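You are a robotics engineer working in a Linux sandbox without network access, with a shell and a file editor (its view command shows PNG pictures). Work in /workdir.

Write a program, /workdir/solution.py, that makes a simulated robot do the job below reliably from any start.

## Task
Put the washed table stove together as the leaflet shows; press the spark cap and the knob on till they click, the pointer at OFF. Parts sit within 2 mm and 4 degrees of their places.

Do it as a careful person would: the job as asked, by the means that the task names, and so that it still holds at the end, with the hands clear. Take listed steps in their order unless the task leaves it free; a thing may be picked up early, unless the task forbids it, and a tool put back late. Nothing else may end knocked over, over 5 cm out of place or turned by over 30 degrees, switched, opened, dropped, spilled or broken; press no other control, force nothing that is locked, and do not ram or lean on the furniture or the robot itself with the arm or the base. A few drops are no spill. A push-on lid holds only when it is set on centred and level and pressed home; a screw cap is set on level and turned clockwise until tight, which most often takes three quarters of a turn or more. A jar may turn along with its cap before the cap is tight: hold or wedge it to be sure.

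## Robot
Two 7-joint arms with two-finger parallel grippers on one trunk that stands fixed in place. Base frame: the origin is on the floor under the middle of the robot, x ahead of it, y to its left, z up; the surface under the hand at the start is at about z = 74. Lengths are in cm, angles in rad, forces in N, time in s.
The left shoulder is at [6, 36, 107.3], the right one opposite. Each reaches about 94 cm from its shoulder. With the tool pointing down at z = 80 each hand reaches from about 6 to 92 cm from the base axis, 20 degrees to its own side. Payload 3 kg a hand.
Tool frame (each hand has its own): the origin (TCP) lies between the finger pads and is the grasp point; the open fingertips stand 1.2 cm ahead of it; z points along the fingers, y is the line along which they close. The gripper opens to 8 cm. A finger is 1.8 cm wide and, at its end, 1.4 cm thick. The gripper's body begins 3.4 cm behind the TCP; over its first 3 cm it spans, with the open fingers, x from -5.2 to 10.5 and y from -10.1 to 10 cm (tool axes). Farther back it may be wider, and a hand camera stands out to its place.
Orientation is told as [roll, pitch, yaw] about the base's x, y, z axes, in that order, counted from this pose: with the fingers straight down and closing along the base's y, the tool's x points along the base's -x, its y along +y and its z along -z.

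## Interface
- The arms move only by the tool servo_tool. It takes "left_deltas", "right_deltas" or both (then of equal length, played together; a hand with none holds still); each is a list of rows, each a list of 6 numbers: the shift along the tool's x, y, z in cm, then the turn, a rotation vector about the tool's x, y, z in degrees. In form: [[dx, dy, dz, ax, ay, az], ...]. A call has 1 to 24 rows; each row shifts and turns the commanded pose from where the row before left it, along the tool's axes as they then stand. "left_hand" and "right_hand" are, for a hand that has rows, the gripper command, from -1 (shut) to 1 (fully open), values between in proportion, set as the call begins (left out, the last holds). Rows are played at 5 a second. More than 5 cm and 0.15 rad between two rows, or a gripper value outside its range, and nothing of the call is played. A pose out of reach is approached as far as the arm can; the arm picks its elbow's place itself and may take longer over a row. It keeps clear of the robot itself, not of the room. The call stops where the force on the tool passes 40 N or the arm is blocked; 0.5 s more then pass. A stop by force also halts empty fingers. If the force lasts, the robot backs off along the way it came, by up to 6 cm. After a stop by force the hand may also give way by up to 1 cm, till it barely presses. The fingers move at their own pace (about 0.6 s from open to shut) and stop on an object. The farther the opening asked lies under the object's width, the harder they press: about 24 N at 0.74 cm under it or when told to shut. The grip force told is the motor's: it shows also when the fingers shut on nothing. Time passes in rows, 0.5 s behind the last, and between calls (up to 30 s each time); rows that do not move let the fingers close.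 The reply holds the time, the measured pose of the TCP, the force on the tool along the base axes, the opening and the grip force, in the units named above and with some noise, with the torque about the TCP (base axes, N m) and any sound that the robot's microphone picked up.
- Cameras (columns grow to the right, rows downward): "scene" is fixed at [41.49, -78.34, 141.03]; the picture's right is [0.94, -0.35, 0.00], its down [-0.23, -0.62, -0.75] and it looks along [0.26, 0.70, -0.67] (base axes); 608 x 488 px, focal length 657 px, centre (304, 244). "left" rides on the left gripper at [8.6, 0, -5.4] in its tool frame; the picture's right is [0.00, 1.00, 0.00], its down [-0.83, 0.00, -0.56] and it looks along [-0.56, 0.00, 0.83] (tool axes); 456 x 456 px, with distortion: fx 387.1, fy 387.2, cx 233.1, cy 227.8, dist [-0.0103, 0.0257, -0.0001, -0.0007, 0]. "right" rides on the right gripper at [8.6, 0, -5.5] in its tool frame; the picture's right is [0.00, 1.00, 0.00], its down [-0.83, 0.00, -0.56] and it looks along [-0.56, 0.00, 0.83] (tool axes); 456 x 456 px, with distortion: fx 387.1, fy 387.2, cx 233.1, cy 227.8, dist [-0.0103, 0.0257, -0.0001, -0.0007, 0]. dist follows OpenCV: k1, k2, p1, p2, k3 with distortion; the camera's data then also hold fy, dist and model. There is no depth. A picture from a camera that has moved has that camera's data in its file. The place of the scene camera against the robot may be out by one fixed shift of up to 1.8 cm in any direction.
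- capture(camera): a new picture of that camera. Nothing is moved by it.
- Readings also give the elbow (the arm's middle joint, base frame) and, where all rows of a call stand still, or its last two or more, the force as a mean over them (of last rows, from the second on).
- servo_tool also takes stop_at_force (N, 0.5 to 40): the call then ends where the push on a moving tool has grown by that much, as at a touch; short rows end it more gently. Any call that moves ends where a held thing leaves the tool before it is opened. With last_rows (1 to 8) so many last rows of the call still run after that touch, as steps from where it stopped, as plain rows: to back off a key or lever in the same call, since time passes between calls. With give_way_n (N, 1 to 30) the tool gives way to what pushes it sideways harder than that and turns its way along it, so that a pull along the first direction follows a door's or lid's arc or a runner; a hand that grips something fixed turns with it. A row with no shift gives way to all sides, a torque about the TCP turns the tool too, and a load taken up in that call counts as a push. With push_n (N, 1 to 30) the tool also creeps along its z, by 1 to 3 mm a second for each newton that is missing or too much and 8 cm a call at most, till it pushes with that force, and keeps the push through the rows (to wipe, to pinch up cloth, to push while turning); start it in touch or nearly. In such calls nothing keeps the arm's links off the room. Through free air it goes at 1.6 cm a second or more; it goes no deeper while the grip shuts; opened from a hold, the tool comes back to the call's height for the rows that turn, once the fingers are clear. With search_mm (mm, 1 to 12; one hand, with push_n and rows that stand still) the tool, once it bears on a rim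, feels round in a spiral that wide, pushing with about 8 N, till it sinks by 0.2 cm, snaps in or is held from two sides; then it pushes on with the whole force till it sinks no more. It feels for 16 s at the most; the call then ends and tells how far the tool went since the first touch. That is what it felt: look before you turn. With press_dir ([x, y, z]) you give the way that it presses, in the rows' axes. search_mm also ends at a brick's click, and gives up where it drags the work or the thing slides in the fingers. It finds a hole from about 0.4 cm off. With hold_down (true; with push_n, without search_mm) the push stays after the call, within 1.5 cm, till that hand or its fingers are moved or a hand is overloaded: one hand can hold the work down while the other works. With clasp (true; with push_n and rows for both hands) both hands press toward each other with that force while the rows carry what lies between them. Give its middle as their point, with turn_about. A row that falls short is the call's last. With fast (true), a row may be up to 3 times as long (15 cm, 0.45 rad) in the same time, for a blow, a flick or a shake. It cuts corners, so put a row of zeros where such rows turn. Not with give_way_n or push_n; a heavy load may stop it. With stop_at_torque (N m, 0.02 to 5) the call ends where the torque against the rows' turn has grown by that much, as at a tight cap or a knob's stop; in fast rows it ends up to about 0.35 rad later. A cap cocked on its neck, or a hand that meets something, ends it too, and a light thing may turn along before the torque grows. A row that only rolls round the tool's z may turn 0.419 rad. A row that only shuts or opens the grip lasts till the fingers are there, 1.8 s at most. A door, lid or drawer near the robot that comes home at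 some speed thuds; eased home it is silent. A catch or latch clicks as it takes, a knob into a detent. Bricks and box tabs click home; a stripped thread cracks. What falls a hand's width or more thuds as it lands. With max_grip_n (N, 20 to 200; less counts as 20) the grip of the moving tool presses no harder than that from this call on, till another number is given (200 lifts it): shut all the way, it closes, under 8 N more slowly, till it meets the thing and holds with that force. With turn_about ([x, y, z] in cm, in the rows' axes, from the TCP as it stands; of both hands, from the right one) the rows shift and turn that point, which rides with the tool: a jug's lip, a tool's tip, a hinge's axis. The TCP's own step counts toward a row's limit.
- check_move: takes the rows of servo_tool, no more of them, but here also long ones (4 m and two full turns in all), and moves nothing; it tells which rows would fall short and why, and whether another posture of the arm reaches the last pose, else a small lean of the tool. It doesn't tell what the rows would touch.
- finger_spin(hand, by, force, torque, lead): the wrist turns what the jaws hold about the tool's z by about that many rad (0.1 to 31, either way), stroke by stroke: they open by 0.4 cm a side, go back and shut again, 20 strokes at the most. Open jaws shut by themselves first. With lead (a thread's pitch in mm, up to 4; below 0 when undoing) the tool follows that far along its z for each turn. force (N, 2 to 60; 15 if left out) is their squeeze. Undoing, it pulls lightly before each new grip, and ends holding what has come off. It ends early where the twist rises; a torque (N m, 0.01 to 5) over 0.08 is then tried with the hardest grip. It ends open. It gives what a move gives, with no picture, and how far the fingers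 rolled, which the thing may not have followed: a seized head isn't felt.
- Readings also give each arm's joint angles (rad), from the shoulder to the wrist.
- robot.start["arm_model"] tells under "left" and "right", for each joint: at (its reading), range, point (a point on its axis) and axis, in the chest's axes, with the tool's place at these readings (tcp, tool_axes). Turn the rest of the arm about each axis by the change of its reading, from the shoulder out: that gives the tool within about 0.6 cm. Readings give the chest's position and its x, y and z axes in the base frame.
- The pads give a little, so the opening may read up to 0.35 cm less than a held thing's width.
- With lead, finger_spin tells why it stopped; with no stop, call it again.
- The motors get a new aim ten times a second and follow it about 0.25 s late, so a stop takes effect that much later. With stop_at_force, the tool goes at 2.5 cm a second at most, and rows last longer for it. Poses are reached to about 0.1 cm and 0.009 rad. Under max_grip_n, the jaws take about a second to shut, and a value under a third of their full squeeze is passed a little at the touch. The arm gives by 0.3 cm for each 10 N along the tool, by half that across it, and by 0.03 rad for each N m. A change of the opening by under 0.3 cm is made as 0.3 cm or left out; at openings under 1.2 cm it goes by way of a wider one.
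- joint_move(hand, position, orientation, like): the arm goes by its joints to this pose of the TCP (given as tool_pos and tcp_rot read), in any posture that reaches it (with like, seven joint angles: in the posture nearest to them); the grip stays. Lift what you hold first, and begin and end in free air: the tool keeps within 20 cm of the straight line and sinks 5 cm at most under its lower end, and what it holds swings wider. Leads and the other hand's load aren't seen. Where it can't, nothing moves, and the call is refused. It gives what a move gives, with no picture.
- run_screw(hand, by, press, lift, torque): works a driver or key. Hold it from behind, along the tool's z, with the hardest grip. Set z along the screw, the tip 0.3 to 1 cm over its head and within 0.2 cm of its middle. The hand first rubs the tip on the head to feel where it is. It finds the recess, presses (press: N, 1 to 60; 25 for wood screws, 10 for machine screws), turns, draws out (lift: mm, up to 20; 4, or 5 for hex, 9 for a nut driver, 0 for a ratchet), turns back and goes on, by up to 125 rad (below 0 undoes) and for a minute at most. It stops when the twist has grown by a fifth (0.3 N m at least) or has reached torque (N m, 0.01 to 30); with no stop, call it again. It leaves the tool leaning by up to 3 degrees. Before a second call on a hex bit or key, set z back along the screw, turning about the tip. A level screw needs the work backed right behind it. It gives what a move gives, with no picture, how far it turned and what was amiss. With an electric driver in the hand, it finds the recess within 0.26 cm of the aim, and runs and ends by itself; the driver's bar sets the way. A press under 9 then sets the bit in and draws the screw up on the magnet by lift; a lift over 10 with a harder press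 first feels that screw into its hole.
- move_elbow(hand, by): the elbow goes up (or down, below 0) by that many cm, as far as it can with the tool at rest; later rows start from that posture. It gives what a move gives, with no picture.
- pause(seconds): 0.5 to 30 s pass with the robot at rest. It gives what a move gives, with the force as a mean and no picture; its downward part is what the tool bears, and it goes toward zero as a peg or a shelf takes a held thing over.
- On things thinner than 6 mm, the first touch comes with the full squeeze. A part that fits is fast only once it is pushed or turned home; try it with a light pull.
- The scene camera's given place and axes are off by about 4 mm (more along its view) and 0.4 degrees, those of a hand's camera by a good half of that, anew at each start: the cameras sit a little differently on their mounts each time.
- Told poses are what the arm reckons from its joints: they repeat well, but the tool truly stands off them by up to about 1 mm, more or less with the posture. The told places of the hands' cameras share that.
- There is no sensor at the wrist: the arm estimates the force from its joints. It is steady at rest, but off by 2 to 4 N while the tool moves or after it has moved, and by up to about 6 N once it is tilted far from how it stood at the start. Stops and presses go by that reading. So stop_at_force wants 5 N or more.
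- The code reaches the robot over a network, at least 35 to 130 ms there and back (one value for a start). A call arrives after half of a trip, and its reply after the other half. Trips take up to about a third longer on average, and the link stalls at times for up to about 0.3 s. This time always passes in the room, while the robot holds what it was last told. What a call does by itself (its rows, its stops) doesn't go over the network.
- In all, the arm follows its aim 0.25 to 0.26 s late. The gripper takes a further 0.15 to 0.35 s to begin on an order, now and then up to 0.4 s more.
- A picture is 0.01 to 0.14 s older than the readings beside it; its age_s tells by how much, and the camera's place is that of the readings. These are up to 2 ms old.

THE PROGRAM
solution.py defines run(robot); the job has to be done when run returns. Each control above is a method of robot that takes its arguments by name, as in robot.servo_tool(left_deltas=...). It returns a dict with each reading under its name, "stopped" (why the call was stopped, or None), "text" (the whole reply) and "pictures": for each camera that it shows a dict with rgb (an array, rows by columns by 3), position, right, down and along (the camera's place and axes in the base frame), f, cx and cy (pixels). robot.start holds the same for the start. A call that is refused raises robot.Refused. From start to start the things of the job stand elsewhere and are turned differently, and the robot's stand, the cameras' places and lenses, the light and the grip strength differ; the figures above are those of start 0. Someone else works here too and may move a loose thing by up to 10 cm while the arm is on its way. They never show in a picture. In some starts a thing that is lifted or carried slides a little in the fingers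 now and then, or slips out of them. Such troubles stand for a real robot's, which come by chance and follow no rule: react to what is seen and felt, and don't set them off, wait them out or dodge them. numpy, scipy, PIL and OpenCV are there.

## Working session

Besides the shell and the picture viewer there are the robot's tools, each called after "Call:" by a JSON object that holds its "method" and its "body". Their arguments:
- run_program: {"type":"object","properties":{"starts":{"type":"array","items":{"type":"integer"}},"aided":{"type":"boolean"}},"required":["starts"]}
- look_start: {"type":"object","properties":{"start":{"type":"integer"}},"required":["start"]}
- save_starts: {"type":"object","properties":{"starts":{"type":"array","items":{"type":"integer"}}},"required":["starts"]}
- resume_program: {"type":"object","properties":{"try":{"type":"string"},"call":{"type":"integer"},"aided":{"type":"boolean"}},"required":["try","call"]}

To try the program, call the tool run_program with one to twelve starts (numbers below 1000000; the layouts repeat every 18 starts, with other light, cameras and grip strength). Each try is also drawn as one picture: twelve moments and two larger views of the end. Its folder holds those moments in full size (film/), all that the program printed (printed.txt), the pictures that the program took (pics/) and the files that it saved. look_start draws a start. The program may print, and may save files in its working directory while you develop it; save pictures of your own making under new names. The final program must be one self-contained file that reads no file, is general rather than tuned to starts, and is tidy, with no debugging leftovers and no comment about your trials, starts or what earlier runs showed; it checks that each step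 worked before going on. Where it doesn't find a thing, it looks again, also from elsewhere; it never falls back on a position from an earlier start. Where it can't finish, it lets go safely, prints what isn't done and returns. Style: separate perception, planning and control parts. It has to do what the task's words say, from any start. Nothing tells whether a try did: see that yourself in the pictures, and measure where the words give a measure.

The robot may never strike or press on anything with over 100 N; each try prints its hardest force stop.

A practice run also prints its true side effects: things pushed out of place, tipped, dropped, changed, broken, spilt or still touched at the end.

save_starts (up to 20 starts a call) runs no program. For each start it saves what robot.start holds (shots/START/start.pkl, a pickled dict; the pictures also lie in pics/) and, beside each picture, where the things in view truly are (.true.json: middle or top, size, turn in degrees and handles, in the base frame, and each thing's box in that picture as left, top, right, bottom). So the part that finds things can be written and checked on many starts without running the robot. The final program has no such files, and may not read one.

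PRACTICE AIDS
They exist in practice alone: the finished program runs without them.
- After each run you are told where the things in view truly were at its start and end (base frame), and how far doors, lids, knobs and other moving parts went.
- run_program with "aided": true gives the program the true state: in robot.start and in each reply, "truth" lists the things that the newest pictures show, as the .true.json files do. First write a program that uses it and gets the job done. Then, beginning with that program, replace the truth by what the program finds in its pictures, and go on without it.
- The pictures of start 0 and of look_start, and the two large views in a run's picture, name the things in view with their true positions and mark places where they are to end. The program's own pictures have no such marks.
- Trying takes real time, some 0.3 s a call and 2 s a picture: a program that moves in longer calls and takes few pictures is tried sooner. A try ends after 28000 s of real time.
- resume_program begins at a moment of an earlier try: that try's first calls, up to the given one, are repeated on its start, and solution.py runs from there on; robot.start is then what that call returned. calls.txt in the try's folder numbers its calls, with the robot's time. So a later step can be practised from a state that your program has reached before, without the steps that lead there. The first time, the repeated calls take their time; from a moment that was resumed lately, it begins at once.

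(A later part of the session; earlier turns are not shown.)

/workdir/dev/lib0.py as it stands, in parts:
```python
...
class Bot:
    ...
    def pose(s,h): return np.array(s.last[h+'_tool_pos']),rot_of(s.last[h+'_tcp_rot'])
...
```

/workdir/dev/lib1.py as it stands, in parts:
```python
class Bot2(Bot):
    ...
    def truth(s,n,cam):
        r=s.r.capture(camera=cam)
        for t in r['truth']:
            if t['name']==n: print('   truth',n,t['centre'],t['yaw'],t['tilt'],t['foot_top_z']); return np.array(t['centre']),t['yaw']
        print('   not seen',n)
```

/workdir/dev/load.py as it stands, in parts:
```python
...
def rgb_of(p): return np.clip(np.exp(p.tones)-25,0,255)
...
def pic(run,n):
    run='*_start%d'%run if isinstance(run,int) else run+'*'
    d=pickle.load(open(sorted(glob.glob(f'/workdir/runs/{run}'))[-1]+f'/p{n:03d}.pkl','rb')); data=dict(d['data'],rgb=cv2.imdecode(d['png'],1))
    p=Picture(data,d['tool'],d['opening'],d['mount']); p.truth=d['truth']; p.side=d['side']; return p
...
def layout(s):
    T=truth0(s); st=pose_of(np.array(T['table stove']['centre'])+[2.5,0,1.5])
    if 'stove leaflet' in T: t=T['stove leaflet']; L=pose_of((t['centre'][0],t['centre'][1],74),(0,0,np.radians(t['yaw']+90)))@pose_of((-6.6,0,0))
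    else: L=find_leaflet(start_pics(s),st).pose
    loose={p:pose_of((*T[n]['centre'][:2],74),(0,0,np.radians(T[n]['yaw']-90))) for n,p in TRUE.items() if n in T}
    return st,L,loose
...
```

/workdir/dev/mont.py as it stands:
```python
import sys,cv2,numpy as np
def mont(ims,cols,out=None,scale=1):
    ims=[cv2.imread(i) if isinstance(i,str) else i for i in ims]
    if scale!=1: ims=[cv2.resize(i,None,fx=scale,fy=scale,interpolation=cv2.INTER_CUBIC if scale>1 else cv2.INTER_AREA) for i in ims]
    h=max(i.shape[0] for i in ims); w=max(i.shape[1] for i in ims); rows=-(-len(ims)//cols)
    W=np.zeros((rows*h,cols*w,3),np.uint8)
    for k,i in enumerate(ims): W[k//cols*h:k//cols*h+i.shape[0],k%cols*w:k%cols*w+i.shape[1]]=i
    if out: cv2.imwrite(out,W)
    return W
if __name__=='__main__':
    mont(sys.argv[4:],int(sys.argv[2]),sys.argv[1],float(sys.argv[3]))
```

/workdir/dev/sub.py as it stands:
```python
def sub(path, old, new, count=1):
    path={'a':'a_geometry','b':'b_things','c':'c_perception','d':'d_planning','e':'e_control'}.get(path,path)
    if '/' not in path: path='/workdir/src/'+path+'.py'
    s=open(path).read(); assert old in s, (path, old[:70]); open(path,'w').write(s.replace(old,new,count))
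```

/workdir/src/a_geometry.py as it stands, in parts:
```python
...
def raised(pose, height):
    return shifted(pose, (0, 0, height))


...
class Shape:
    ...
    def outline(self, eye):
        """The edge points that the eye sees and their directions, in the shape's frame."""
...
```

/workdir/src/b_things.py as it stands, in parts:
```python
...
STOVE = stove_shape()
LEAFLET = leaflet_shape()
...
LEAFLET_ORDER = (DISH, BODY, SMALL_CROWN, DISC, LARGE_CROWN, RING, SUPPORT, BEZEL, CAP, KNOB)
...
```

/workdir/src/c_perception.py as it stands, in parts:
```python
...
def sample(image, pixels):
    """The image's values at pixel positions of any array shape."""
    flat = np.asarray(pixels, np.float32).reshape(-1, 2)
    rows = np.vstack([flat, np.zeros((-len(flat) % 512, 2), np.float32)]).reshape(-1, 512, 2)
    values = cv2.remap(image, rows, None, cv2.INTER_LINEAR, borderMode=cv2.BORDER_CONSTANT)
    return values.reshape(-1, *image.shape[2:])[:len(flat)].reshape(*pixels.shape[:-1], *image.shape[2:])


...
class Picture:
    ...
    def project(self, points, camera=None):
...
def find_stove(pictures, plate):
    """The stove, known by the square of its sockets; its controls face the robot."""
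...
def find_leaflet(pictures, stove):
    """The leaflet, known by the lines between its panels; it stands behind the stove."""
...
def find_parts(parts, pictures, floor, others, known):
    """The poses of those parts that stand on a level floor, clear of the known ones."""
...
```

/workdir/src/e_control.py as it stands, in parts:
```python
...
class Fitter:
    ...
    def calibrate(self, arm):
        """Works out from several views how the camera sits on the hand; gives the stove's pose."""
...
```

Call:
{"method": "run_program", "body": {"starts": [65,38,39,40,41,42,43,45,48,49,52,53], "aided": true}}

```text
start 65: the program ran to its end; ended at 613 s after 313 calls; force stops 0; side effects: none; picture: runs/020_start65/film.png
truly, at the start (base frame, cm): blue spill dish middle [73.8, -14.5, 74.7], turned -86.0 degrees; burner body middle [58.8, -12.0, 75.4], turned 128.0 degrees; small brass crown middle [65.2, 30.3, 75.0], turned 155.0 degrees; small flame disc middle [52.6, 21.6, 74.6], turned -14.0 degrees; large brass crown middle [61.1, -28.4, 74.7], turned 86.0 degrees; black flame ring middle [59.8, 40.4, 74.5], turned -20.0 degrees; pan support middle [78.9, 31.4, 77.0], turned 84.0 degrees; chrome bezel middle [76.7, -32.4, 74.3], turned -36.0 degrees; stove knob middle [93.6, -28.5, 75.1], turned -112.0 degrees; red spark cap middle [60.7, 22.4, 74.8], turned 148.0 degrees; table stove middle [68.5, 6.0, 77.5], turned -90.0 degrees; steel noodle bowl middle [46.8, 55.3, 75.4], turned -90.0 degrees; steel katori bowl middle [47.8, -48.5, 75.4], turned 90.0 degrees; press handle middle [59.8, 54.3, 74.8], turned -180.0 degrees; stove leaflet middle [90.5, -0.7, 88.7], turned -91.0 degrees; coconut cham-cham middle [61.8, -52.2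, 75.5], turned -180.0 degrees
truly, at the end (base frame, cm): blue spill dish middle [71.0, 6.0, 79.7], turned -85.0 degrees; burner body middle [71.0, 6.0, 80.5], turned 173.0 degrees; small brass crown middle [71.0, 6.0, 82.0], turned 155.0 degrees; small flame disc middle [71.0, 6.0, 83.0], turned 1.0 degrees; large brass crown middle [71.0, 6.1, 81.4], turned 84.0 degrees; black flame ring middle [71.1, 6.0, 82.1], turned -54.0 degrees; pan support middle [71.0, 6.0, 82.0], turned 0.0 degrees; chrome bezel middle [59.2, 0.8, 79.3], turned -6.0 degrees; stove knob middle [59.2, 0.8, 80.9], turned -91.0 degrees; red spark cap middle [59.0, 11.8, 80.1], turned -167.0 degrees; steel katori bowl middle [47.8, -48.5, 75.4], turned 90.0 degrees; table stove middle [68.5, 6.0, 77.5], turned -90.0 degrees; steel katori bowl middle [47.8, -59.5, 75.4], turned 90.0 degrees; coconut cham-cham middle [61.8, -52.2, 75.5], turned -180.0 degrees; sweets plate middle [61.8, -55.0, 74.8], turned 90.0 degrees; coconut cham-cham middle [61.8, -57.7, 75.5], turned -180.0 degrees
The stove is put together.

start 38: the program ran to its end; ended at 586 s after 322 calls; force stops 0; side effects: none; picture: runs/020_start38/film.png
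truly, at the start (base frame, cm): blue spill dish middle [68.8, -24.5, 74.7], turned -95.0 degrees; burner body middle [52.8, -24.6, 75.4], turned -177.0 degrees; small brass crown middle [63.7, 11.3, 75.0], turned 64.0 degrees; small flame disc middle [52.8, 12.2, 74.6], turned -124.0 degrees; large brass crown middle [54.8, -38.6, 74.7], turned 96.0 degrees; black flame ring middle [50.2, 28.3, 74.5], turned -130.0 degrees; pan support middle [68.9, 28.8, 77.0], turned -20.0 degrees; chrome bezel middle [81.4, -40.7, 74.3], turned 92.0 degrees; stove knob middle [73.0, -36.2, 75.1], turned 12.0 degrees; red spark cap middle [46.4, 4.4, 74.8], turned -104.0 degrees; steel katori bowl middle [42.8, -58.5, 75.4], turned 90.0 degrees; table stove middle [63.5, -4.0, 77.5], turned -90.0 degrees; sweets plate middle [56.8, -65.0, 74.8], turned 90.0 degrees; press handle middle [54.8, 44.3, 74.8], turned -180.0 degrees; steel katori bowl middle [42.8, -69.5, 75.4], turned 90.0 degrees; dough roll middle [31.3, 45.3, 76.4], turned -90.0 degrees
truly, at the end (base frame, cm): blue spill dish middle [66.0, -4.0, 79.7], turned -96.0 degrees; burner body middle [66.1, -4.0, 80.5], turned -163.0 degrees; small brass crown middle [66.0, -4.0, 82.0], turned 153.0 degrees; small flame disc middle [66.0, -3.9, 83.0], turned -66.0 degrees; large brass crown middle [66.0, -4.0, 81.4], turned 68.0 degrees; black flame ring middle [66.0, -4.0, 82.1], turned 172.0 degrees; pan support middle [66.0, -3.9, 82.0], turned -90.0 degrees; chrome bezel middle [54.2, -9.2, 79.3], turned 77.0 degrees; stove knob middle [54.2, -9.2, 80.9], turned -90.0 degrees; red spark cap middle [54.0, 1.8, 80.1], turned -150.0 degrees; dough roll middle [31.3, 45.3, 76.4], turned -90.0 degrees; steel noodle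 bowl middle [41.8, 45.3, 75.4], turned -90.0 degrees; dough saucer middle [31.3, 45.3, 74.6], turned 90.0 degrees; table stove middle [63.5, -4.0, 77.5], turned -90.0 degrees; press handle middle [54.8, 44.3, 74.8], turned -180.0 degrees; red yoke middle [55.9, 56.8, 74.9], turned -90.0 degrees
The stove is put together.

start 39: the program ran to its end; ended at 685 s after 350 calls; force stops 0; side effects: none; picture: runs/020_start39/film.png
truly, at the start (base frame, cm): blue spill dish middle [74.3, -15.5, 74.7], turned -87.0 degrees; burner body middle [57.2, -12.7, 75.4], turned -87.0 degrees; small brass crown middle [70.1, 23.5, 75.0], turned 74.0 degrees; small flame disc middle [57.7, 21.7, 74.6], turned -76.0 degrees; large brass crown middle [55.4, -23.2, 74.7], turned -88.0 degrees; black flame ring middle [66.8, 37.2, 74.5], turned 8.0 degrees; pan support middle [86.4, 32.2, 77.0], turned -166.0 degrees; chrome bezel middle [82.3, -29.2, 74.3], turned -29.0 degrees; stove knob middle [67.1, -32.4, 75.1], turned 159.0 degrees; red spark cap middle [63.0, 24.5, 74.8], turned -99.0 degrees; table stove middle [68.5, 6.0, 77.5], turned -90.0 degrees; steel katori bowl middle [47.8, -48.5, 75.4], turned 90.0 degrees; coconut cham-cham middle [61.8, -52.3, 75.5], turned -180.0 degrees; press handle middle [59.8, 54.3, 74.8], turned -180.0 degrees; sweets plate middle [61.8, -55.0, 74.8], turned 90.0 degrees; coconut cham-cham middle [61.8, -57.8, 75.5], turned -180.0 degrees
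truly, at the end (base frame, cm): blue spill dish middle [70.9, 6.0, 79.7], turned -87.0 degrees; burner body middle [71.1, 6.0, 80.5], turned -85.0 degrees; small brass crown middle [71.1, 5.9, 82.0], turned 148.0 degrees; small flame disc middle [71.0, 6.0, 83.0], turned -166.0 degrees; large brass crown middle [71.1, 5.9, 81.4], turned -87.0 degrees; black flame ring middle [71.1, 5.9, 82.1], turned -10.0 degrees; pan support middle [71.0, 6.0, 82.0], turned -180.0 degrees; chrome bezel middle [59.2, 0.8, 79.3], turned -14.0 degrees; stove knob middle [59.2, 0.8, 80.9], turned -90.0 degrees; red spark cap middle [59.0, 11.8, 80.1], turned -69.0 degrees; steel katori bowl middle [47.8, -48.5, 75.4], turned 90.0 degrees; table stove middle [68.5, 6.0, 77.5], turned -90.0 degrees; steel katori bowl middle [47.8, -59.5, 75.4], turned 90.0 degrees; coconut cham-cham middle [61.8, -52.3, 75.5], turned -180.0 degrees; sweets plate middle [61.8, -55.0, 74.8], turned 90.0 degrees; coconut cham-cham middle [61.8, -57.8, 75.5], turned -180.0 degrees
The stove is put together.

start 40: the program ran to its end; ended at 593 s after 323 calls; force stops 0; side effects: none; picture: runs/020_start40/film.png
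truly, at the start (base frame, cm): blue spill dish middle [73.1, -19.9, 74.7], turned -90.0 degrees; burner body middle [57.1, -16.7, 75.4], turned 157.0 degrees; small brass crown middle [60.2, 37.0, 75.0], turned 60.0 degrees; small flame disc middle [58.8, 15.9, 74.6], turned -95.0 degrees; large brass crown middle [58.6, -32.1, 74.7], turned 151.0 degrees; black flame ring middle [56.5, 28.5, 74.5], turned 89.0 degrees; pan support middle [74.9, 23.4, 77.0], turned -90.0 degrees; chrome bezel middle [72.0, -39.6, 74.3], turned -84.0 degrees; stove knob middle [81.8, -32.7, 75.1], turned -34.0 degrees; red spark cap middle [76.3, 34.8, 74.8], turned -112.0 degrees; table stove middle [68.5, 1.0, 77.5], turned -90.0 degrees; press handle middle [59.8, 49.3, 74.8], turned -180.0 degrees; steel noodle bowl middle [46.8, 50.3, 75.4], turned -90.0 degrees; steel katori bowl middle [47.8, -53.5, 75.4], turned 90.0 degrees; coconut cham-cham middle [61.8, -57.3, 75.5], turned -180.0 degrees; dough roll middle [36.3, 50.3, 76.4], turned -90.0 degrees
truly, at the end (base frame, cm): blue spill dish middle [70.9, 1.0, 79.7], turned -91.0 degrees; burner body middle [71.0, 1.0, 80.5], turned 144.0 degrees; small brass crown middle [71.0, 1.0, 82.0], turned 46.0 degrees; small flame disc middle [71.1, 1.0, 83.0], turned -4.0 degrees; large brass crown middle [71.0, 1.1, 81.4], turned 171.0 degrees; black flame ring middle [70.9, 1.0, 82.1], turned 92.0 degrees; pan support middle [71.0, 1.0, 82.0], turned -90.0 degrees; chrome bezel middle [59.2, -4.2, 79.3], turned -54.0 degrees; stove knob middle [59.2, -4.2, 80.9], turned -90.0 degrees; red spark cap middle [59.0, 6.8, 80.1], turned -154.0 degrees; table stove middle [68.5, 1.0, 77.5], turned -90.0 degrees; steel katori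 bowl middle [47.8, -53.5, 75.4], turned 90.0 degrees; steel katori bowl middle [47.8, -64.5, 75.4], turned 90.0 degrees; coconut cham-cham middle [61.8, -57.3, 75.5], turned -180.0 degrees; stove leaflet middle [91.8, -4.5, 88.7], turned -89.0 degrees; sweets plate middle [61.8, -60.0, 74.8], turned 90.0 degrees
The stove is put together.

start 41: the program ran to its end; ended at 577 s after 312 calls; force stops 0; side effects: none; picture: runs/020_start41/film.png
truly, at the start (base frame, cm): blue spill dish middle [62.7, -10.3, 74.7], turned -89.0 degrees; burner body middle [47.8, -10.9, 75.4], turned -17.0 degrees; small brass crown middle [52.1, 31.5, 75.0], turned 126.0 degrees; small flame disc middle [46.0, 31.4, 74.6], turned 101.0 degrees; large brass crown middle [47.5, -24.4, 74.7], turned -124.0 degrees; black flame ring middle [47.5, 41.9, 74.5], turned -173.0 degrees; pan support middle [70.3, 38.2, 77.0], turned -95.0 degrees; chrome bezel middle [58.7, -23.5, 74.3], turned -109.0 degrees; stove knob middle [71.4, -22.2, 75.1], turned -74.0 degrees; red spark cap middle [58.4, 43.4, 74.8], turned -33.0 degrees; table stove middle [58.5, 11.0, 77.5], turned -90.0 degrees; stove leaflet middle [80.3, 4.7, 88.7], turned -88.0 degrees; sweets plate middle [51.8, -50.0, 74.8], turned 90.0 degrees
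truly, at the end (base frame, cm): blue spill dish middle [60.9, 11.1, 79.7], turned -89.0 degrees; burner body middle [61.0, 11.0, 80.5], turned -31.0 degrees; small brass crown middle [61.1, 11.0, 82.0], turned 171.0 degrees; small flame disc middle [61.0, 11.0, 83.0], turned 132.0 degrees; large brass crown middle [61.0, 11.0, 81.4], turned -123.0 degrees; black flame ring middle [60.9, 10.9, 82.1], turned 172.0 degrees; pan support middle [60.9, 11.1, 82.0], turned -180.0 degrees; chrome bezel middle [49.2, 5.8, 79.3], turned -79.0 degrees; stove knob middle [49.2, 5.8, 80.9], turned -90.0 degrees; red spark cap middle [49.0, 16.8, 80.1], turned -77.0 degrees; steel katori bowl middle [37.8, -43.5, 75.4], turned 90.0 degrees; steel katori bowl middle [37.8, -54.5, 75.4], turned 90.0 degrees; table stove middle [58.5, 11.0, 77.5], turned -90.0 degrees; coconut cham-cham middle [51.8, -47.2, 75.5], turned -180.0 degrees; coconut cham-cham middle [51.8, -52.7, 75.5], turned -180.0 degrees; sweets plate middle [51.8, -50.0, 74.8], turned 90.0 degrees
The stove is put together.

start 42: the program did not end by itself; ended at 30 s after 15 calls; force stops 0; side effects: none; picture: runs/020_start42/film.png
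truly, at the start (base frame, cm): blue spill dish middle [68.9, -20.8, 74.7], turned -97.0 degrees; burner body middle [54.6, -19.4, 75.4], turned -68.0 degrees; small brass crown middle [56.8, 18.5, 75.0], turned -86.0 degrees; small flame disc middle [50.2, 16.7, 74.6], turned -138.0 degrees; large brass crown middle [52.6, -32.6, 74.7], turned -69.0 degrees; black flame ring middle [54.5, 28.7, 74.5], turned -73.0 degrees; pan support middle [73.2, 26.7, 77.0], turned -14.0 degrees; chrome bezel middle [63.2, -39.5, 74.3], turned -144.0 degrees; stove knob middle [73.7, -35.2, 75.1], turned 82.0 degrees; red spark cap middle [46.6, 0.6, 74.8], turned 19.0 degrees; table stove middle [63.5, 1.0, 77.5], turned -90.0 degrees; stove leaflet middle [85.0, -10.3, 88.7], turned -89.0 degrees; steel katori bowl middle [42.8, -53.5, 75.4], turned 90.0 degrees; coconut cham-cham middle [56.8, -57.2, 75.5], turned -180.0 degrees; press handle middle [54.8, 49.3, 74.8], turned -180.0 degrees
truly, at the end (base frame, cm): blue spill dish middle [68.9, -20.8, 74.7], turned -97.0 degrees; burner body middle [54.6, -19.4, 75.4], turned -68.0 degrees; small brass crown middle [56.8, 18.5, 75.0], turned -86.0 degrees; small flame disc middle [50.2, 16.7, 74.6], turned -138.0 degrees; large brass crown middle [52.6, -32.6, 74.7], turned -69.0 degrees; black flame ring middle [54.5, 28.7, 74.5], turned -73.0 degrees; pan support middle [73.2, 26.7, 77.0], turned -14.0 degrees; chrome bezel middle [63.2, -39.5, 74.3], turned -144.0 degrees; stove knob middle [73.7, -35.2, 75.1], turned 82.0 degrees; red spark cap middle [46.6, 0.6, 74.8], turned 19.0 degrees; table stove middle [63.5, 1.0, 77.5], turned -90.0 degrees; steel katori bowl middle [42.8, -53.5, 75.4], turned 90.0 degrees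; stove leaflet middle [85.0, -10.3, 88.7], turned -89.0 degrees; steel katori bowl middle [42.8, -64.5, 75.4], turned 90.0 degrees; coconut cham-cham middle [56.8, -57.2, 75.5], turned -180.0 degrees; sweets plate middle [56.8, -60.0, 74.8], turned 90.0 degrees

start 43: the program ran to its end; ended at 560 s after 273 calls; force stops 0; side effects: none; picture: runs/020_start43/film.png
truly, at the start (base frame, cm): blue spill dish middle [74.8, -16.1, 74.7], turned -91.0 degrees; burner body middle [59.7, -15.2, 75.4], turned 81.0 degrees; small brass crown middle [65.7, 26.9, 75.0], turned -97.0 degrees; small flame disc middle [67.1, 42.5, 74.6], turned 117.0 degrees; large brass crown middle [57.5, -28.1, 74.7], turned 76.0 degrees; black flame ring middle [56.0, 30.6, 74.5], turned -167.0 degrees; pan support middle [83.4, 32.8, 77.0], turned 155.0 degrees; chrome bezel middle [67.8, -31.3, 74.3], turned 105.0 degrees; stove knob middle [81.7, -29.2, 75.1], turned 51.0 degrees; red spark cap middle [56.2, 21.5, 74.8], turned 92.0 degrees; steel katori bowl middle [47.8, -48.5, 75.4], turned 90.0 degrees; table stove middle [68.5, 6.0, 77.5], turned -90.0 degrees; coconut cham-cham middle [61.8, -52.3, 75.5], turned -180.0 degrees; sweets plate middle [61.8, -55.0, 74.8], turned 90.0 degrees; steel katori bowl middle [47.8, -59.5, 75.4], turned 90.0 degrees; coconut cham-cham middle [61.8, -57.8, 75.5], turned -180.0 degrees
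truly, at the end (base frame, cm): blue spill dish middle [70.9, 6.0, 79.7], turned -91.0 degrees; burner body middle [71.0, 6.0, 80.5], turned 111.0 degrees; small brass crown middle [71.0, 6.0, 82.0], turned -52.0 degrees; small flame disc middle [71.0, 6.0, 83.0], turned 117.0 degrees; large brass crown middle [71.0, 6.1, 81.4], turned 106.0 degrees; black flame ring middle [70.9, 6.1, 82.1], turned -166.0 degrees; pan support middle [71.0, 6.0, 82.0], turned 90.0 degrees; chrome bezel middle [59.2, 0.9, 79.3], turned 135.0 degrees; stove knob middle [59.2, 0.8, 80.9], turned -91.0 degrees; red spark cap middle [59.0, 11.8, 80.1], turned 108.0 degrees; steel katori bowl middle [47.8, -48.5, 75.4], turned 90.0 degrees; table stove middle [68.5, 6.0, 77.5], turned -90.0 degrees; steel katori bowl middle [47.8, -59.5, 75.4], turned 90.0 degrees; coconut cham-cham middle [61.8, -52.3, 75.5], turned -180.0 degrees; sweets plate middle [61.8, -55.0, 74.8], turned 90.0 degrees; coconut cham-cham middle [61.8, -57.8, 75.5], turned -180.0 degrees
The stove is put together.

start 45: the program ran to its end; ended at 585 s after 292 calls; force stops 0; side effects: none; picture: runs/020_start45/film.png
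truly, at the start (base frame, cm): blue spill dish middle [68.8, -15.8, 74.7], turned 173.0 degrees; burner body middle [53.6, -12.4, 75.4], turned -84.0 degrees; small brass crown middle [55.5, 24.0, 75.0], turned -161.0 degrees; small flame disc middle [48.2, 21.1, 74.6], turned -60.0 degrees; large brass crown middle [51.4, -24.7, 74.7], turned 130.0 degrees; black flame ring middle [59.0, 36.9, 74.5], turned -135.0 degrees; pan support middle [76.6, 31.9, 77.0], turned 11.0 degrees; chrome bezel middle [66.4, -29.8, 74.3], turned -1.0 degrees; stove knob middle [80.6, -29.0, 75.1], turned 102.0 degrees; red spark cap middle [47.3, 35.3, 74.8], turned -111.0 degrees; table stove middle [63.5, 6.0, 77.5], turned -90.0 degrees; press handle middle [54.8, 54.3, 74.8], turned -180.0 degrees; stove leaflet middle [84.9, -0.3, 88.7], turned -90.0 degrees; steel noodle bowl middle [41.8, 55.3, 75.4], turned -90.0 degrees
truly, at the end (base frame, cm): blue spill dish middle [65.9, 6.0, 79.7], turned 173.0 degrees; burner body middle [65.9, 6.0, 80.5], turned -99.0 degrees; small brass crown middle [65.9, 6.0, 82.0], turned -99.0 degrees; small flame disc middle [66.0, 6.0, 83.0], turned -30.0 degrees; large brass crown middle [66.0, 6.0, 81.4], turned 128.0 degrees; black flame ring middle [66.0, 6.0, 82.1], turned -150.0 degrees; pan support middle [66.0, 6.1, 82.0], turned 0.0 degrees; chrome bezel middle [54.2, 0.8, 79.3], turned 29.0 degrees; stove knob middle [54.2, 0.8, 80.9], turned -90.0 degrees; red spark cap middle [54.0, 11.8, 80.1], turned -155.0 degrees; steel katori bowl middle [42.8, -48.5, 75.4], turned 90.0 degrees; table stove middle [63.5, 6.0, 77.5], turned -90.0 degrees; steel katori bowl middle [42.8, -59.5, 75.4], turned 90.0 degrees; coconut cham-cham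 middle [56.8, -52.3, 75.5], turned -180.0 degrees; sweets plate middle [56.8, -55.0, 74.8], turned 90.0 degrees; coconut cham-cham middle [56.8, -57.8, 75.5], turned -180.0 degrees
The stove is put together.

start 48: the program ran to its end; ended at 313 s after 153 calls; force stops 0; side effects: none; picture: runs/020_start48/film.png
truly, at the start (base frame, cm): blue spill dish middle [64.5, -8.5, 74.7], turned -83.0 degrees; burner body middle [49.3, -7.7, 75.4], turned 174.0 degrees; small brass crown middle [54.5, 25.8, 75.0], turned 12.0 degrees; small flame disc middle [60.4, 26.1, 74.6], turned 156.0 degrees; large brass crown middle [47.1, -23.5, 74.7], turned 84.0 degrees; black flame ring middle [51.3, 43.5, 74.5], turned 122.0 degrees; pan support middle [74.4, 45.9, 77.0], turned -123.0 degrees; chrome bezel middle [56.7, -22.2, 74.3], turned -80.0 degrees; stove knob middle [82.9, -24.5, 75.1], turned -100.0 degrees; red spark cap middle [45.7, 24.4, 74.8], turned 156.0 degrees; table stove middle [58.5, 11.0, 77.5], turned -90.0 degrees; coconut cham-cham middle [51.8, -47.3, 75.5], turned -180.0 degrees; stove leaflet middle [81.3, 3.6, 88.7], turned -89.0 degrees; sweets plate middle [51.8, -50.0, 74.8], turned 90.0 degrees; coconut cham-cham middle [51.8, -52.8, 75.5], turned -180.0 degrees; steel katori bowl middle [37.8, -43.5, 75.4], turned 90.0 degrees
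truly, at the end (base frame, cm): blue spill dish middle [61.0, 11.0, 79.7], turned -83.0 degrees; burner body middle [61.0, 11.0, 80.5], turned -129.0 degrees; small brass crown middle [55.3, 24.8, 75.2], turned 19.0 degrees; small flame disc middle [67.0, 28.5, 74.6], turned 154.0 degrees; large brass crown middle [47.1, -23.5, 74.7], turned 84.0 degrees; black flame ring middle [51.3, 43.5, 74.5], turned 122.0 degrees; pan support middle [74.4, 45.9, 77.0], turned -123.0 degrees; chrome bezel middle [56.7, -22.2, 74.3], turned -80.0 degrees; stove knob middle [82.9, -24.5, 75.1], turned -100.0 degrees; red spark cap middle [45.7, 24.4, 74.8], turned 156.0 degrees; steel katori bowl middle [37.8, -43.5, 75.4], turned 90.0 degrees; steel katori bowl middle [37.8, -54.5, 75.4], turned 90.0 degrees; table stove middle [58.5, 11.0, 77.5], turned -90.0 degrees; coconut cham-cham middle [51.8, -47.3, 75.5], turned -180.0 degrees; coconut cham-cham middle [51.8, -52.8, 75.5], turned -180.0 degrees; sweets plate middle [51.8, -50.0, 74.8], turned 90.0 degrees
Stopped: the small crown is not to be found
Not done: small crown (not fitted); flame disc (not fitted); large crown (not fitted); flame ring (not fitted); pan support (not fitted); bezel (not fitted); spark cap (not fitted); knob (not fitted)

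start 49: the program did not end by itself; ended at 29 s after 15 calls; force stops 0; side effects: none; picture: runs/020_start49/film.png
truly, at the start (base frame, cm): blue spill dish middle [65.1, -12.1, 74.7], turned -91.0 degrees; burner body middle [44.1, -9.7, 75.4], turned 116.0 degrees; small brass crown middle [47.6, 34.6, 75.0], turned -90.0 degrees; small flame disc middle [50.4, 28.8, 74.6], turned -146.0 degrees; large brass crown middle [48.2, -22.6, 74.7], turned -167.0 degrees; black flame ring middle [50.5, 49.0, 74.5], turned 24.0 degrees; pan support middle [69.8, 39.2, 77.0], turned 34.0 degrees; chrome bezel middle [58.6, -24.7, 74.3], turned -91.0 degrees; stove knob middle [80.1, -22.7, 75.1], turned -133.0 degrees; red spark cap middle [47.7, 39.7, 74.8], turned -69.0 degrees; table stove middle [58.5, 11.0, 77.5], turned -90.0 degrees; stove leaflet middle [80.7, 4.0, 88.7], turned -92.0 degrees; coconut cham-cham middle [51.8, -47.2, 75.5], turned -180.0 degrees; sweets plate middle [51.8, -50.0, 74.8], turned 90.0 degrees; coconut cham-cham middle [51.8, -52.7, 75.5], turned -180.0 degrees; steel katori bowl middle [37.8, -43.5, 75.4], turned 90.0 degrees
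truly, at the end (base frame, cm): blue spill dish middle [65.1, -12.1, 74.7], turned -91.0 degrees; burner body middle [44.1, -9.7, 75.4], turned 116.0 degrees; small brass crown middle [47.6, 34.6, 75.0], turned -90.0 degrees; small flame disc middle [50.4, 28.8, 74.6], turned -146.0 degrees; large brass crown middle [48.2, -22.6, 74.7], turned -167.0 degrees; black flame ring middle [50.5, 49.0, 74.5], turned 24.0 degrees; pan support middle [69.8, 39.2, 77.0], turned 34.0 degrees; chrome bezel middle [58.6, -24.7, 74.3], turned -91.0 degrees; red spark cap middle [47.7, 39.7, 74.8], turned -69.0 degrees; table stove middle [58.5, 11.0, 77.5], turned -90.0 degrees; steel katori bowl middle [37.8, -43.5, 75.4], turned 90.0 degrees; steel katori bowl middle [37.8, -54.5, 75.4], turned 90.0 degrees; coconut cham-cham middle [51.8, -47.2, 75.5], turned -180.0 degrees; stove leaflet middle [80.7, 4.0, 88.7], turned -92.0 degrees; coconut cham-cham middle [51.8, -52.7, 75.5], turned -180.0 degrees; sweets plate middle [51.8, -50.0, 74.8], turned 90.0 degrees

start 52: the program ran to its end; ended at 732 s after 350 calls; force stops 0; side effects: none; picture: runs/020_start52/film.png
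truly, at the start (base frame, cm): blue spill dish middle [67.3, -16.9, 74.7], turned -92.0 degrees; burner body middle [52.0, -12.3, 75.4], turned -166.0 degrees; small brass crown middle [71.1, 20.9, 75.0], turned -60.0 degrees; small flame disc middle [52.9, 24.4, 74.6], turned 25.0 degrees; large brass crown middle [52.5, -26.8, 74.7], turned 78.0 degrees; black flame ring middle [48.1, 37.8, 74.5], turned -13.0 degrees; pan support middle [76.8, 36.5, 77.0], turned -140.0 degrees; chrome bezel middle [70.0, -33.1, 74.3], turned -28.0 degrees; stove knob middle [86.0, -29.1, 75.1], turned -95.0 degrees; red spark cap middle [46.7, 10.8, 74.8], turned -51.0 degrees; table stove middle [63.5, 6.0, 77.5], turned -90.0 degrees; stove leaflet middle [86.4, 1.0, 88.7], turned -90.0 degrees; steel katori bowl middle [42.8, -48.5, 75.4], turned 90.0 degrees; sweets plate middle [56.8, -55.0, 74.8], turned 90.0 degrees
truly, at the end (base frame, cm): blue spill dish middle [65.9, 6.0, 79.7], turned -92.0 degrees; burner body middle [66.0, 6.0, 80.5], turned 164.0 degrees; small brass crown middle [66.0, 5.9, 82.0], turned 1.0 degrees; small flame disc middle [66.0, 6.0, 83.0], turned 85.0 degrees; large brass crown middle [66.0, 5.9, 81.4], turned 108.0 degrees; black flame ring middle [65.9, 5.9, 82.1], turned -28.0 degrees; pan support middle [66.1, 6.1, 82.0], turned -180.0 degrees; chrome bezel middle [54.2, 0.8, 79.3], turned 2.0 degrees; stove knob middle [89.3, -23.0, 75.1], turned -100.0 degrees; red spark cap middle [54.0, 11.8, 80.1], turned -96.0 degrees; steel katori bowl middle [42.8, -48.5, 75.4], turned 90.0 degrees; table stove middle [63.5, 6.0, 77.5], turned -90.0 degrees; steel katori bowl middle [42.8, -59.5, 75.4], turned 90.0 degrees; coconut cham-cham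 middle [56.8, -52.3, 75.5], turned -180.0 degrees; sweets plate middle [56.8, -55.0, 74.8], turned 90.0 degrees; coconut cham-cham middle [56.8, -57.8, 75.5], turned -180.0 degrees
Stopped: no hand can get at the knob
Not done: knob (not fitted)

start 53: the program ran to its end; ended at 573 s after 296 calls; force stops 0; side effects: none; picture: runs/020_start53/film.png
truly, at the start (base frame, cm): blue spill dish middle [73.5, -10.7, 74.7], turned -89.0 degrees; burner body middle [57.5, -6.4, 75.4], turned -82.0 degrees; small brass crown middle [70.0, 26.3, 75.0], turned 116.0 degrees; small flame disc middle [54.1, 33.1, 74.6], turned -142.0 degrees; large brass crown middle [54.8, -20.0, 74.7], turned 145.0 degrees; black flame ring middle [67.9, 42.7, 74.5], turned -25.0 degrees; pan support middle [85.9, 35.6, 77.0], turned 3.0 degrees; chrome bezel middle [67.4, -22.9, 74.3], turned 102.0 degrees; stove knob middle [83.6, -25.1, 75.1], turned 176.0 degrees; red spark cap middle [64.0, 28.0, 74.8], turned -146.0 degrees; steel katori bowl middle [47.8, -43.5, 75.4], turned 90.0 degrees; table stove middle [68.5, 11.0, 77.5], turned -90.0 degrees; coconut cham-cham middle [61.8, -47.3, 75.5], turned -180.0 degrees; press handle middle [59.8, 59.3, 74.8], turned -180.0 degrees; sweets plate middle [61.8, -50.0, 74.8], turned 90.0 degrees
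truly, at the end (base frame, cm): blue spill dish middle [70.9, 11.0, 79.7], turned -89.0 degrees; burner body middle [71.1, 11.0, 80.5], turned -51.0 degrees; small brass crown middle [71.1, 11.0, 82.0], turned -152.0 degrees; small flame disc middle [71.0, 11.0, 83.0], turned -126.0 degrees; large brass crown middle [71.0, 11.0, 81.4], turned 129.0 degrees; black flame ring middle [70.9, 10.9, 82.1], turned -6.0 degrees; pan support middle [71.0, 11.0, 82.0], turned 0.0 degrees; chrome bezel middle [59.2, 5.9, 79.3], turned 132.0 degrees; stove knob middle [59.2, 5.8, 80.9], turned -90.0 degrees; red spark cap middle [59.0, 16.8, 80.1], turned -100.0 degrees; steel katori bowl middle [47.8, -43.5, 75.4], turned 90.0 degrees; table stove middle [68.5, 11.0, 77.5], turned -90.0 degrees; steel katori bowl middle [47.8, -54.5, 75.4], turned 90.0 degrees; coconut cham-cham middle [61.8, -47.3, 75.5], turned -180.0 degrees; coconut cham-cham middle [61.8, -52.8, 75.5], turned -180.0 degrees; sweets plate middle [61.8, -50.0, 74.8], turned 90.0 degrees
The stove is put together.
```

```bash
cd /workdir/dev; python3 s1.py 020; cat ../runs/020_start42/printed.txt | tail; tail -3 ../runs/020_start42/calls.txt; ls ../runs/020_start42 ../runs/020_start49; free -m
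```

```text
== 020_start38 The stove is put together.
   [268s c140 p36] seated large crown [ 0.281 -0.266 -0.001] -0.0 0.204 226 anyhow [-0.58 0.643 0.332] 0.093 0.776
   [268s c140 p36] faults large crown {'perched'}
   [283s c150 p36] eased large crown [ 0.647 -0.717 -0. ] [ 0.589 -0.68 0.012]
   [284s c152 p37] seated large crown [-0.222 0.248 0.002] 0.0 0.354 202 anyhow [-0.186 0.236 0.28 ] 0.067 0.793
   [284s c152 p37] faults large crown {'perched'}
   [294s c160 p37] eased large crown [ 0.248 -0.315 -0. ] [ 0.229 -0.286 -0.16 ]
   [472s c249 p53] set spark cap False [ 0.062 -0.081 0.386] [-0.002 0. 0.003]
   [474s c252 p54] held spark cap [ 0.012 -0.029 1.805] [-0.001 0.007 0. ] 0.145 48 slid [0.071 0.022 2.129] [-0.005 0.011 -0. ] 0.903
   [578s c317 p63] eased flame disc [-0.149 0.057 -0. ] [-0.139 0.132 -0.035]
   last seen: dish:0.06 body:0.03 crown:0.03 disc:0.08 crown:0.15 ring:0.06 support:0.04/-0.1 bezel:0.06 cap:0.03 knob:0.05/0.4 [579s c319 p64] 
== 020_start39 The stove is put together.
   [154s c72 p20] reply left [ 57.13 -12.7 80.01] [0.1, 0.5, 1.2] 0.0 stopped in row 3 (left hand): the held thing left the tool; the commanded pose is now the measured one []
   [154s c73 p21] lost burner body [ 57.13 -12.7 80.01] 0.0
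   [170s c79 p22] spotted burner body [ 57.396 -11.835 74.101]
   [393s c195 p42] eased flame ring [-0.131 0.079 -0. ] [-0.068 0.006 0.022]
   [410s c209 p43] eased flame disc [-0.176 0.081 -0. ] [-0.179 0.086 -0.02 ]
   [495s c250 p50] reply right [ 82.35 -29.15 84.7 ] [-1.6, -0.2, -0.7] 3.92 stopped in row 4 (right hand): the held thing left the tool; the commanded pose is now the measured one []
   [495s c250 p50] route failed right True [ 82.35 -29.15 84.7 ] [59.253 0.809 84.875]
   [497s c252 p51] lost bezel [ 81.32 -29.14 87.72] 0.0
   [502s c255 p52] spotted bezel [ 82.385 -29.203 74.101]
   [605s c311 p61] route failed left True [ 37.97 44.9 100.98] [ 38. 45. 102.]
   [647s c333 p65] stove [-0.017 -0. -0.002] -0.0 0.381 66
   last seen: dish:0.05 body:0.07 crown:0.02 disc:0.02 crown:0.20 ring:0.10 support:0.04/0.0 bezel:0.01 cap:0.03 knob:0.04/-0.0 [679s c348 p67] 
== 020_start40 The stove is put together.
   [277s c148 p35] seated large crown [-0.208 -0.137 0. ] -0.0 0.209 208 anyhow [-0.209 -0.803 0.302] 0.09 0.83
   [277s c148 p35] faults large crown {'perched'}
   [293s c159 p35] eased large crown [ 0.234 0.899 -0. ] [ 0.321 0.902 -0.165]
   [362s c200 p40] eased flame disc [ 0.135 -0.003 -0. ] [ 0.245 0.097 -0.068]
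   [469s c251 p50] standing spark cap [76.334 34.836 74.058] 0.0 0.492 100
   [480s c259 p52] held spark cap [-0.073 -0.001 1.778] [-0.002 -0.018 -0. ] 0.683 50 slid [-0.003 0.006 1.719] [-0.007 -0.019 -0. ] 0.773
   [553s c303 p58] stove [ 0.02 -0.025 0.003] 0.001 0.446 66
   [574s c315 p59] route failed right True [ 37.99 -45.18 101.01] [ 38. -45. 102.]
   last seen: dish:0.04 body:0.06 crown:0.11 disc:0.06 crown:0.06 ring:0.05 support:0.05/0.0 bezel:0.08 cap:0.01 knob:0.01/-0.1 [588s c321 p60] 
== 020_start41 The stove is put together.
   [117s c58 p18] set spill dish True [0.001 0.094 0.037] [ 0.001 -0. 0.003]
   [162s c80 p22] set burner body False [ 0.105 -0.091 0.768] [ 0.004 0. -0.001]
   [207s c113 p27] set small crown True [ 0.094 -0.016 0.072] [0.003 0.004 0.002]
   [452s c238 p51] held spark cap [-0.064 0.037 1.816] [-0.002 -0.016 -0. ] 0.792 55 slid [0.044 0.053 1.738] [-0.009 -0.014 0. ] 0.911
   [458s c243 p51] set spark cap False [0.064 0.04 0.658] [ 0.004 -0. -0.004]
   [568s c307 p60] eased flame disc [-0.146 0.001 -0. ] [-0.135 -0.02 -0.083]
   last seen: dish:0.10 body:0.06 crown:0.07 disc:0.04 crown:0.05 ring:0.11 support:0.06/0.1 bezel:0.05 cap:0.04 knob:0.03/0.4 [570s c309 p61] 
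== 020_start42 
   last seen:  
== 020_start43 The stove is put together.
   last seen: dish:0.10 body:0.03 crown:0.03 disc:0.04 crown:0.12 ring:0.06 support:0.02/0.1 bezel:0.12 cap:0.03 knob:0.05/-0.6 [554s c271 p58] 
== 020_start45 The stove is put together.
   [182s c90 p25] held small crown [-0.085 -0.019 2.021] [ 0.002 -0.009 -0. ] 0.201 112 slid [-0.08 0.035 1.945] [-0.005 -0.005 0. ] 0.725
   [301s c148 p36] standing flame ring [58.994 36.977 74.02 ] 0.0 0.387 206
   [301s c148 p36] spotted flame ring [59.118 36.932 73.951]
   [345s c178 p40] eased flame disc [ 0.219 0.017 -0. ] [ 0.205 0.001 -0.042]
   [462s c233 p52] held spark cap [-0.017 0.027 1.827] [-0.001 -0.006 0. ] 0.754 52 slid [0.076 0.04 1.755] [-0.007 -0.004 0. ] 0.84
   [565s c284 p59] route failed right True [ 38.04 -45.04 100.99] [ 38. -45. 102.]
   last seen: dish:0.05 body:0.06 crown:0.10 disc:0.03 crown:0.10 ring:0.02 support:0.08/-0.1 bezel:0.10 cap:0.03 knob:0.03/-0.0 [579s c290 p60] 
== 020_start48  / Not done: small crown (not fitted); flame disc (not fitted); large crown (not fitted); flame ring (not fitted); pan support (not fitted); bezel (not fitted); spark cap (not fitted); knob (not fitted)
   [182s c89 p25] held small crown [-0.005 0.007 2.073] [-0.002 -0.006 -0. ] 0.072 114 slid [0.791 0.009 2.502] [-0.001 -0.338 0. ] 0.178
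   [183s c90 p25] reply left [54.43 25.67 79.23] [-0.4, 1.9, -0.7] 0.0 stopped in row 1 (left hand): the held thing left the tool; the commanded pose is now the measured one []
   [183s c90 p25] route failed left True [54.43 25.67 79.23] [64.515 -8.565 80.626]
   [207s c100 p26] standing small crown [50.129 -6.522 74.041] -2.091 0.054 154
   last seen: dish:0.05 body:0.02 [207s c100 p26] 
   moved small flame disc [60.4 26.1 74.6] [67.  28.5 74.6] call 91
== 020_start49 
   last seen:  
== 020_start52 Stopped: no hand can get at the knob / Not done: knob (not fitted)
   [110s c55 p20] spotted spark cap [46.699 10.818 73.996]
   [256s c134 p33] reply left [52.83 24.32 78.06] [-0.8, 1.5, -1.4] 2.4 stopped in row 3 (left hand): the held thing left the tool; the commanded pose is now the measured one []
   [256s c135 p34] held flame disc [-0.07 -0.007 1.569] [-0.001 0.005 0. ] 0.089 27 slid [ 0.713 -0.034 2.129] [-0.016 -0.322 0.002] 0.127
   [296s c146 p35] standing flame disc [ 51.971 -11.248 73.996] 1.569 0.041 65
   [375s c179 p45] spotted flame disc [52.687 23.431 73.996]
   [396s c188 p46] reply left [52.67 23.37 78.04] [-0.5, 2.6, -0.6] 0.0 stopped in row 3 (left hand): the held thing left the tool; the commanded pose is now the measured one []
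   [396s c189 p47] lost flame disc [52.67 23.37 78.04] 0.0
   [403s c192 p48] spotted flame disc [53.268 23.981 73.996]
   [549s c264 p60] eased flame disc [ 0.153 0.043 -0. ] [ 0.128 0.05 -0.059]
   [694s c339 p74] draw knob right (array([0., 0., 0.]), np.float64(-0.5235987755982994))
   [716s c344 p75] standing knob [ 85.223 -28.747 73.997] 0.399 0.047 109
   [720s c346 p76] spotted knob [ 89.315 -22.915 73.996]
   last seen: dish:0.05 body:0.05 crown:0.09 disc:0.02 crown:0.07 ring:0.11 support:0.09/-0.1 bezel:0.05 cap:0.01 [720s c346 p76] 
   moved stove knob [ 86.  -29.1  75.1] [ 89.3 -23.   75.1] call 343
== 020_start53 The stove is put together.
   [324s c174 p39] eased flame disc [-0.181 0.036 -0. ] [-0.127 0.041 -0.037]
   [392s c204 p45] standing bezel [ 66.634 -22.982 74.03 ] 0.0 0.054 171
   [392s c204 p45] spotted bezel [ 69.856 -18.242 74.029]
   [557s c290 p59] route failed left True [ 68.96 11.4 100.94] [68.907 11.506 91.343]
   last seen: dish:0.07 body:0.03 crown:0.04 disc:0.06 crown:0.04 ring:0.07 support:0.02/-0.3 bezel:0.13 cap:0.02 knob:0.01/-0.1 [566s c294 p60] 
   moved chrome bezel [ 67.4 -22.9  74.3] [ 69.9 -18.4  74.3] call 203
== 020_start65 The stove is put together.
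   [349s c179 p39] eased flame disc [ 0.204 -0.025 -0. ] [ 0.234 -0.099 0.021]
   [474s c240 p50] held spark cap [-0.041 0.023 1.793] [-0. -0.012 0. ] 0.666 54 slid [0.034 0.033 1.734] [-0.006 -0.01 0. ] 0.745
   [502s c261 p53] draw knob right (array([ 0. , -0.6, 0. ]), np.float64(-2.220446049250313e-16))
   [511s c263 p53] route failed left True [ 37.92 44.98 100.99] [ 38. 45.016 102. ]
   [559s c287 p56] held knob [ 0.187 -0.032 1.888] [ 0.001 -0.009 -0.001] 0.755 93 slid [ 0.264 -0.041 1.839] [ 0.003 -0. -0.012] 0.848
   last seen: dish:0.07 body:0.06 crown:0.15 disc:0.02 crown:0.08 ring:0.09 support:0.02/-0.2 bezel:0.08 cap:0.02 knob:0.01/-1.0 [607s c311 p60] 
   moved stove knob [ 93.6 -28.4  75.1] [ 85.7 -28.3  75.1] call 276
13 27.2 s capture
14 30.4 s servo_tool
15 30.4 s capture
../runs/020_start42:
calls.txt
film
film.png
p000.pkl
p001.pkl
p002.pkl
p003.pkl
p004.pkl
p005.pkl
p006.pkl
pics
printed.txt
solution.py

../runs/020_start49:
calls.txt
film
film.png
p000.pkl
p001.pkl
p002.pkl
p003.pkl
p004.pkl
p005.pkl
p006.pkl
pics
printed.txt
solution.py
               total        used        free      shared  buff/cache   available
Mem:            3984         347        3417          13         443        3636
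Swap:              0           0           0
```

```bash
cd /workdir/dev && cat > v4.py <<'E'
from load import *
import resource,faulthandler; faulthandler.enable(); faulthandler.dump_traceback_later(100,exit=True)
for run in('020_start42','020_start49'):
    P=[pic(run,n) for n in range(7)]
    f=find_stove(P[:2],79); st=raised(f.pose,79-f.pose[2,3]); t=time.time()
    found,m=calibrate(P[2:],st); print(found.pose[:3,3],found.backing,m[:3,3],time.time()-t,resource.getrusage(0).ru_maxrss/1e3)
E
python3 v4.py; cat ../runs/020_start42/printed.txt; cat ../runs/020_start49/printed.txt
```

```text
[66.    1.   79.04] 0.7415512458456464 [ 0.01 -0.12 -0.3 ] 3.3605399131774902 768.196
[60.93 11.04 78.96] 0.7746906702080741 [0.04 0.38 0.16] 3.1181252002716064 780.676
```

```bash
cd /workdir/dev && cat > p3.py <<'E'
from sub import sub
sub('c','''    poses, total, count = np.array(poses), 0, 0
    turns = poses[:, :3, :3].transpose(0, 2, 1)
    for picture in pictures:
        points, tangents = picture.outline(shape, poses[0], others)
        if len(points):
            pixels, normals = picture.normals(points @ turns + poses[:, None, :3, 3], tangents @ turns)
            field, nx, ny = sample(picture.field, pixels), normals[..., 0], normals[..., 1]
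            total = total + (field[..., 0] * (nx * nx - ny * ny) + field[..., 1] * 2 * nx * ny).sum(1)
            count += len(points)
    return total / count if count else np.zeros(len(poses))
''','''    poses, total, count = np.array(poses), np.zeros(len(poses)), 0
    for picture in pictures:
        points, tangents = picture.outline(shape, poses[0], others)
        count += len(points)
        for first in range(0, len(poses) if len(points) else 0, 64):
            batch = poses[first:first + 64]
            turns = batch[:, :3, :3].transpose(0, 2, 1)
            pixels, normals = picture.normals(points @ turns + batch[:, None, :3, 3], tangents @ turns)
            field, nx, ny = sample(picture.field, pixels), normals[..., 0], normals[..., 1]
            total[first:first + 64] += (field[..., 0] * (nx * nx - ny * ny) + field[..., 1] * 2 * nx * ny).sum(1)
    return total / max(count, 1)
''')
E
python3 p3.py; cat >> v4.py <<'E'
W=[pic('020_start38',n) for n in (7,8,14,15)]; st,L,loose=layout(2); t=time.time()
print(find_leaflet(W,st).backing,time.time()-t,resource.getrusage(0).ru_maxrss/1e3)
print(len(find_parts(LEAFLET_ORDER,W,74,[(STOVE,st),(LEAFLET,L)],{})),time.time()-t,resource.getrusage(0).ru_maxrss/1e3)
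E
python3 v4.py; cat > v5.py <<'E'
from load import *
ims=[]
for n in range(25,42):
    try: p=pic('020_start48',n)
    except FileNotFoundError: break
    t=p.truth['small brass crown']; c=np.array(t['centre']); px=p.project(c); d=np.linalg.norm(c-p.eye)
    if (px>20).all() and (px<436).all():
        print(n,p.side,t,d); s=300/(387*6/d); M=np.array([[-s,0,150+s*px[0]],[0,-s,150+s*px[1]]])
        ims.append(cv2.warpAffine((255*(rgb_of(p)/255.)**0.7).astype(np.uint8)[:,:,::-1].copy(),M,(300,300),flags=cv2.INTER_CUBIC))
mont(ims,4,'m1.png')
E
python3 v5.py
```

```text
[66.    1.   79.04] 0.7415512458456464 [ 0.01 -0.12 -0.3 ] 2.1618893146514893 183.244
[60.93 11.04 78.96] 0.7746906702080741 [0.04 0.38 0.16] 2.1918039321899414 197.82
0.57598245266556 0.2726588249206543 198.076
6 3.366408109664917 230.472
25 left {'name': 'small brass crown', 'centre': [54.8, 25.4, 75.4], 'size': [3.3, 3.3, 2.0], 'yaw': 14.0, 'tilt': 27, 'foot_top_z': [73.5, 77.3]} 12.325739294247315
30 left {'name': 'small brass crown', 'centre': [55.3, 24.8, 75.2], 'size': [3.3, 3.3, 2.0], 'yaw': 19.0, 'tilt': 45, 'foot_top_z': [72.9, 77.5]} 39.69417158431546
32 left {'name': 'small brass crown', 'centre': [55.3, 24.8, 75.2], 'size': [3.3, 3.3, 2.0], 'yaw': 19.0, 'tilt': 45, 'foot_top_z': [72.9, 77.5]} 32.81735110648495
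36 left {'name': 'small brass crown', 'centre': [55.3, 24.8, 75.2], 'size': [3.3, 3.3, 2.0], 'yaw': 19.0, 'tilt': 45, 'foot_top_z': [72.9, 77.5]} 39.52408825532475
37 left {'name': 'small brass crown', 'centre': [55.3, 24.8, 75.2], 'size': [3.3, 3.3, 2.0], 'yaw': 19.0, 'tilt': 45, 'foot_top_z': [72.9, 77.5]} 31.867175601371564
39 left {'name': 'small brass crown', 'centre': [55.3, 24.8, 75.2], 'size': [3.3, 3.3, 2.0], 'yaw': 19.0, 'tilt': 45, 'foot_top_z': [72.9, 77.5]} 43.16225445734802
```

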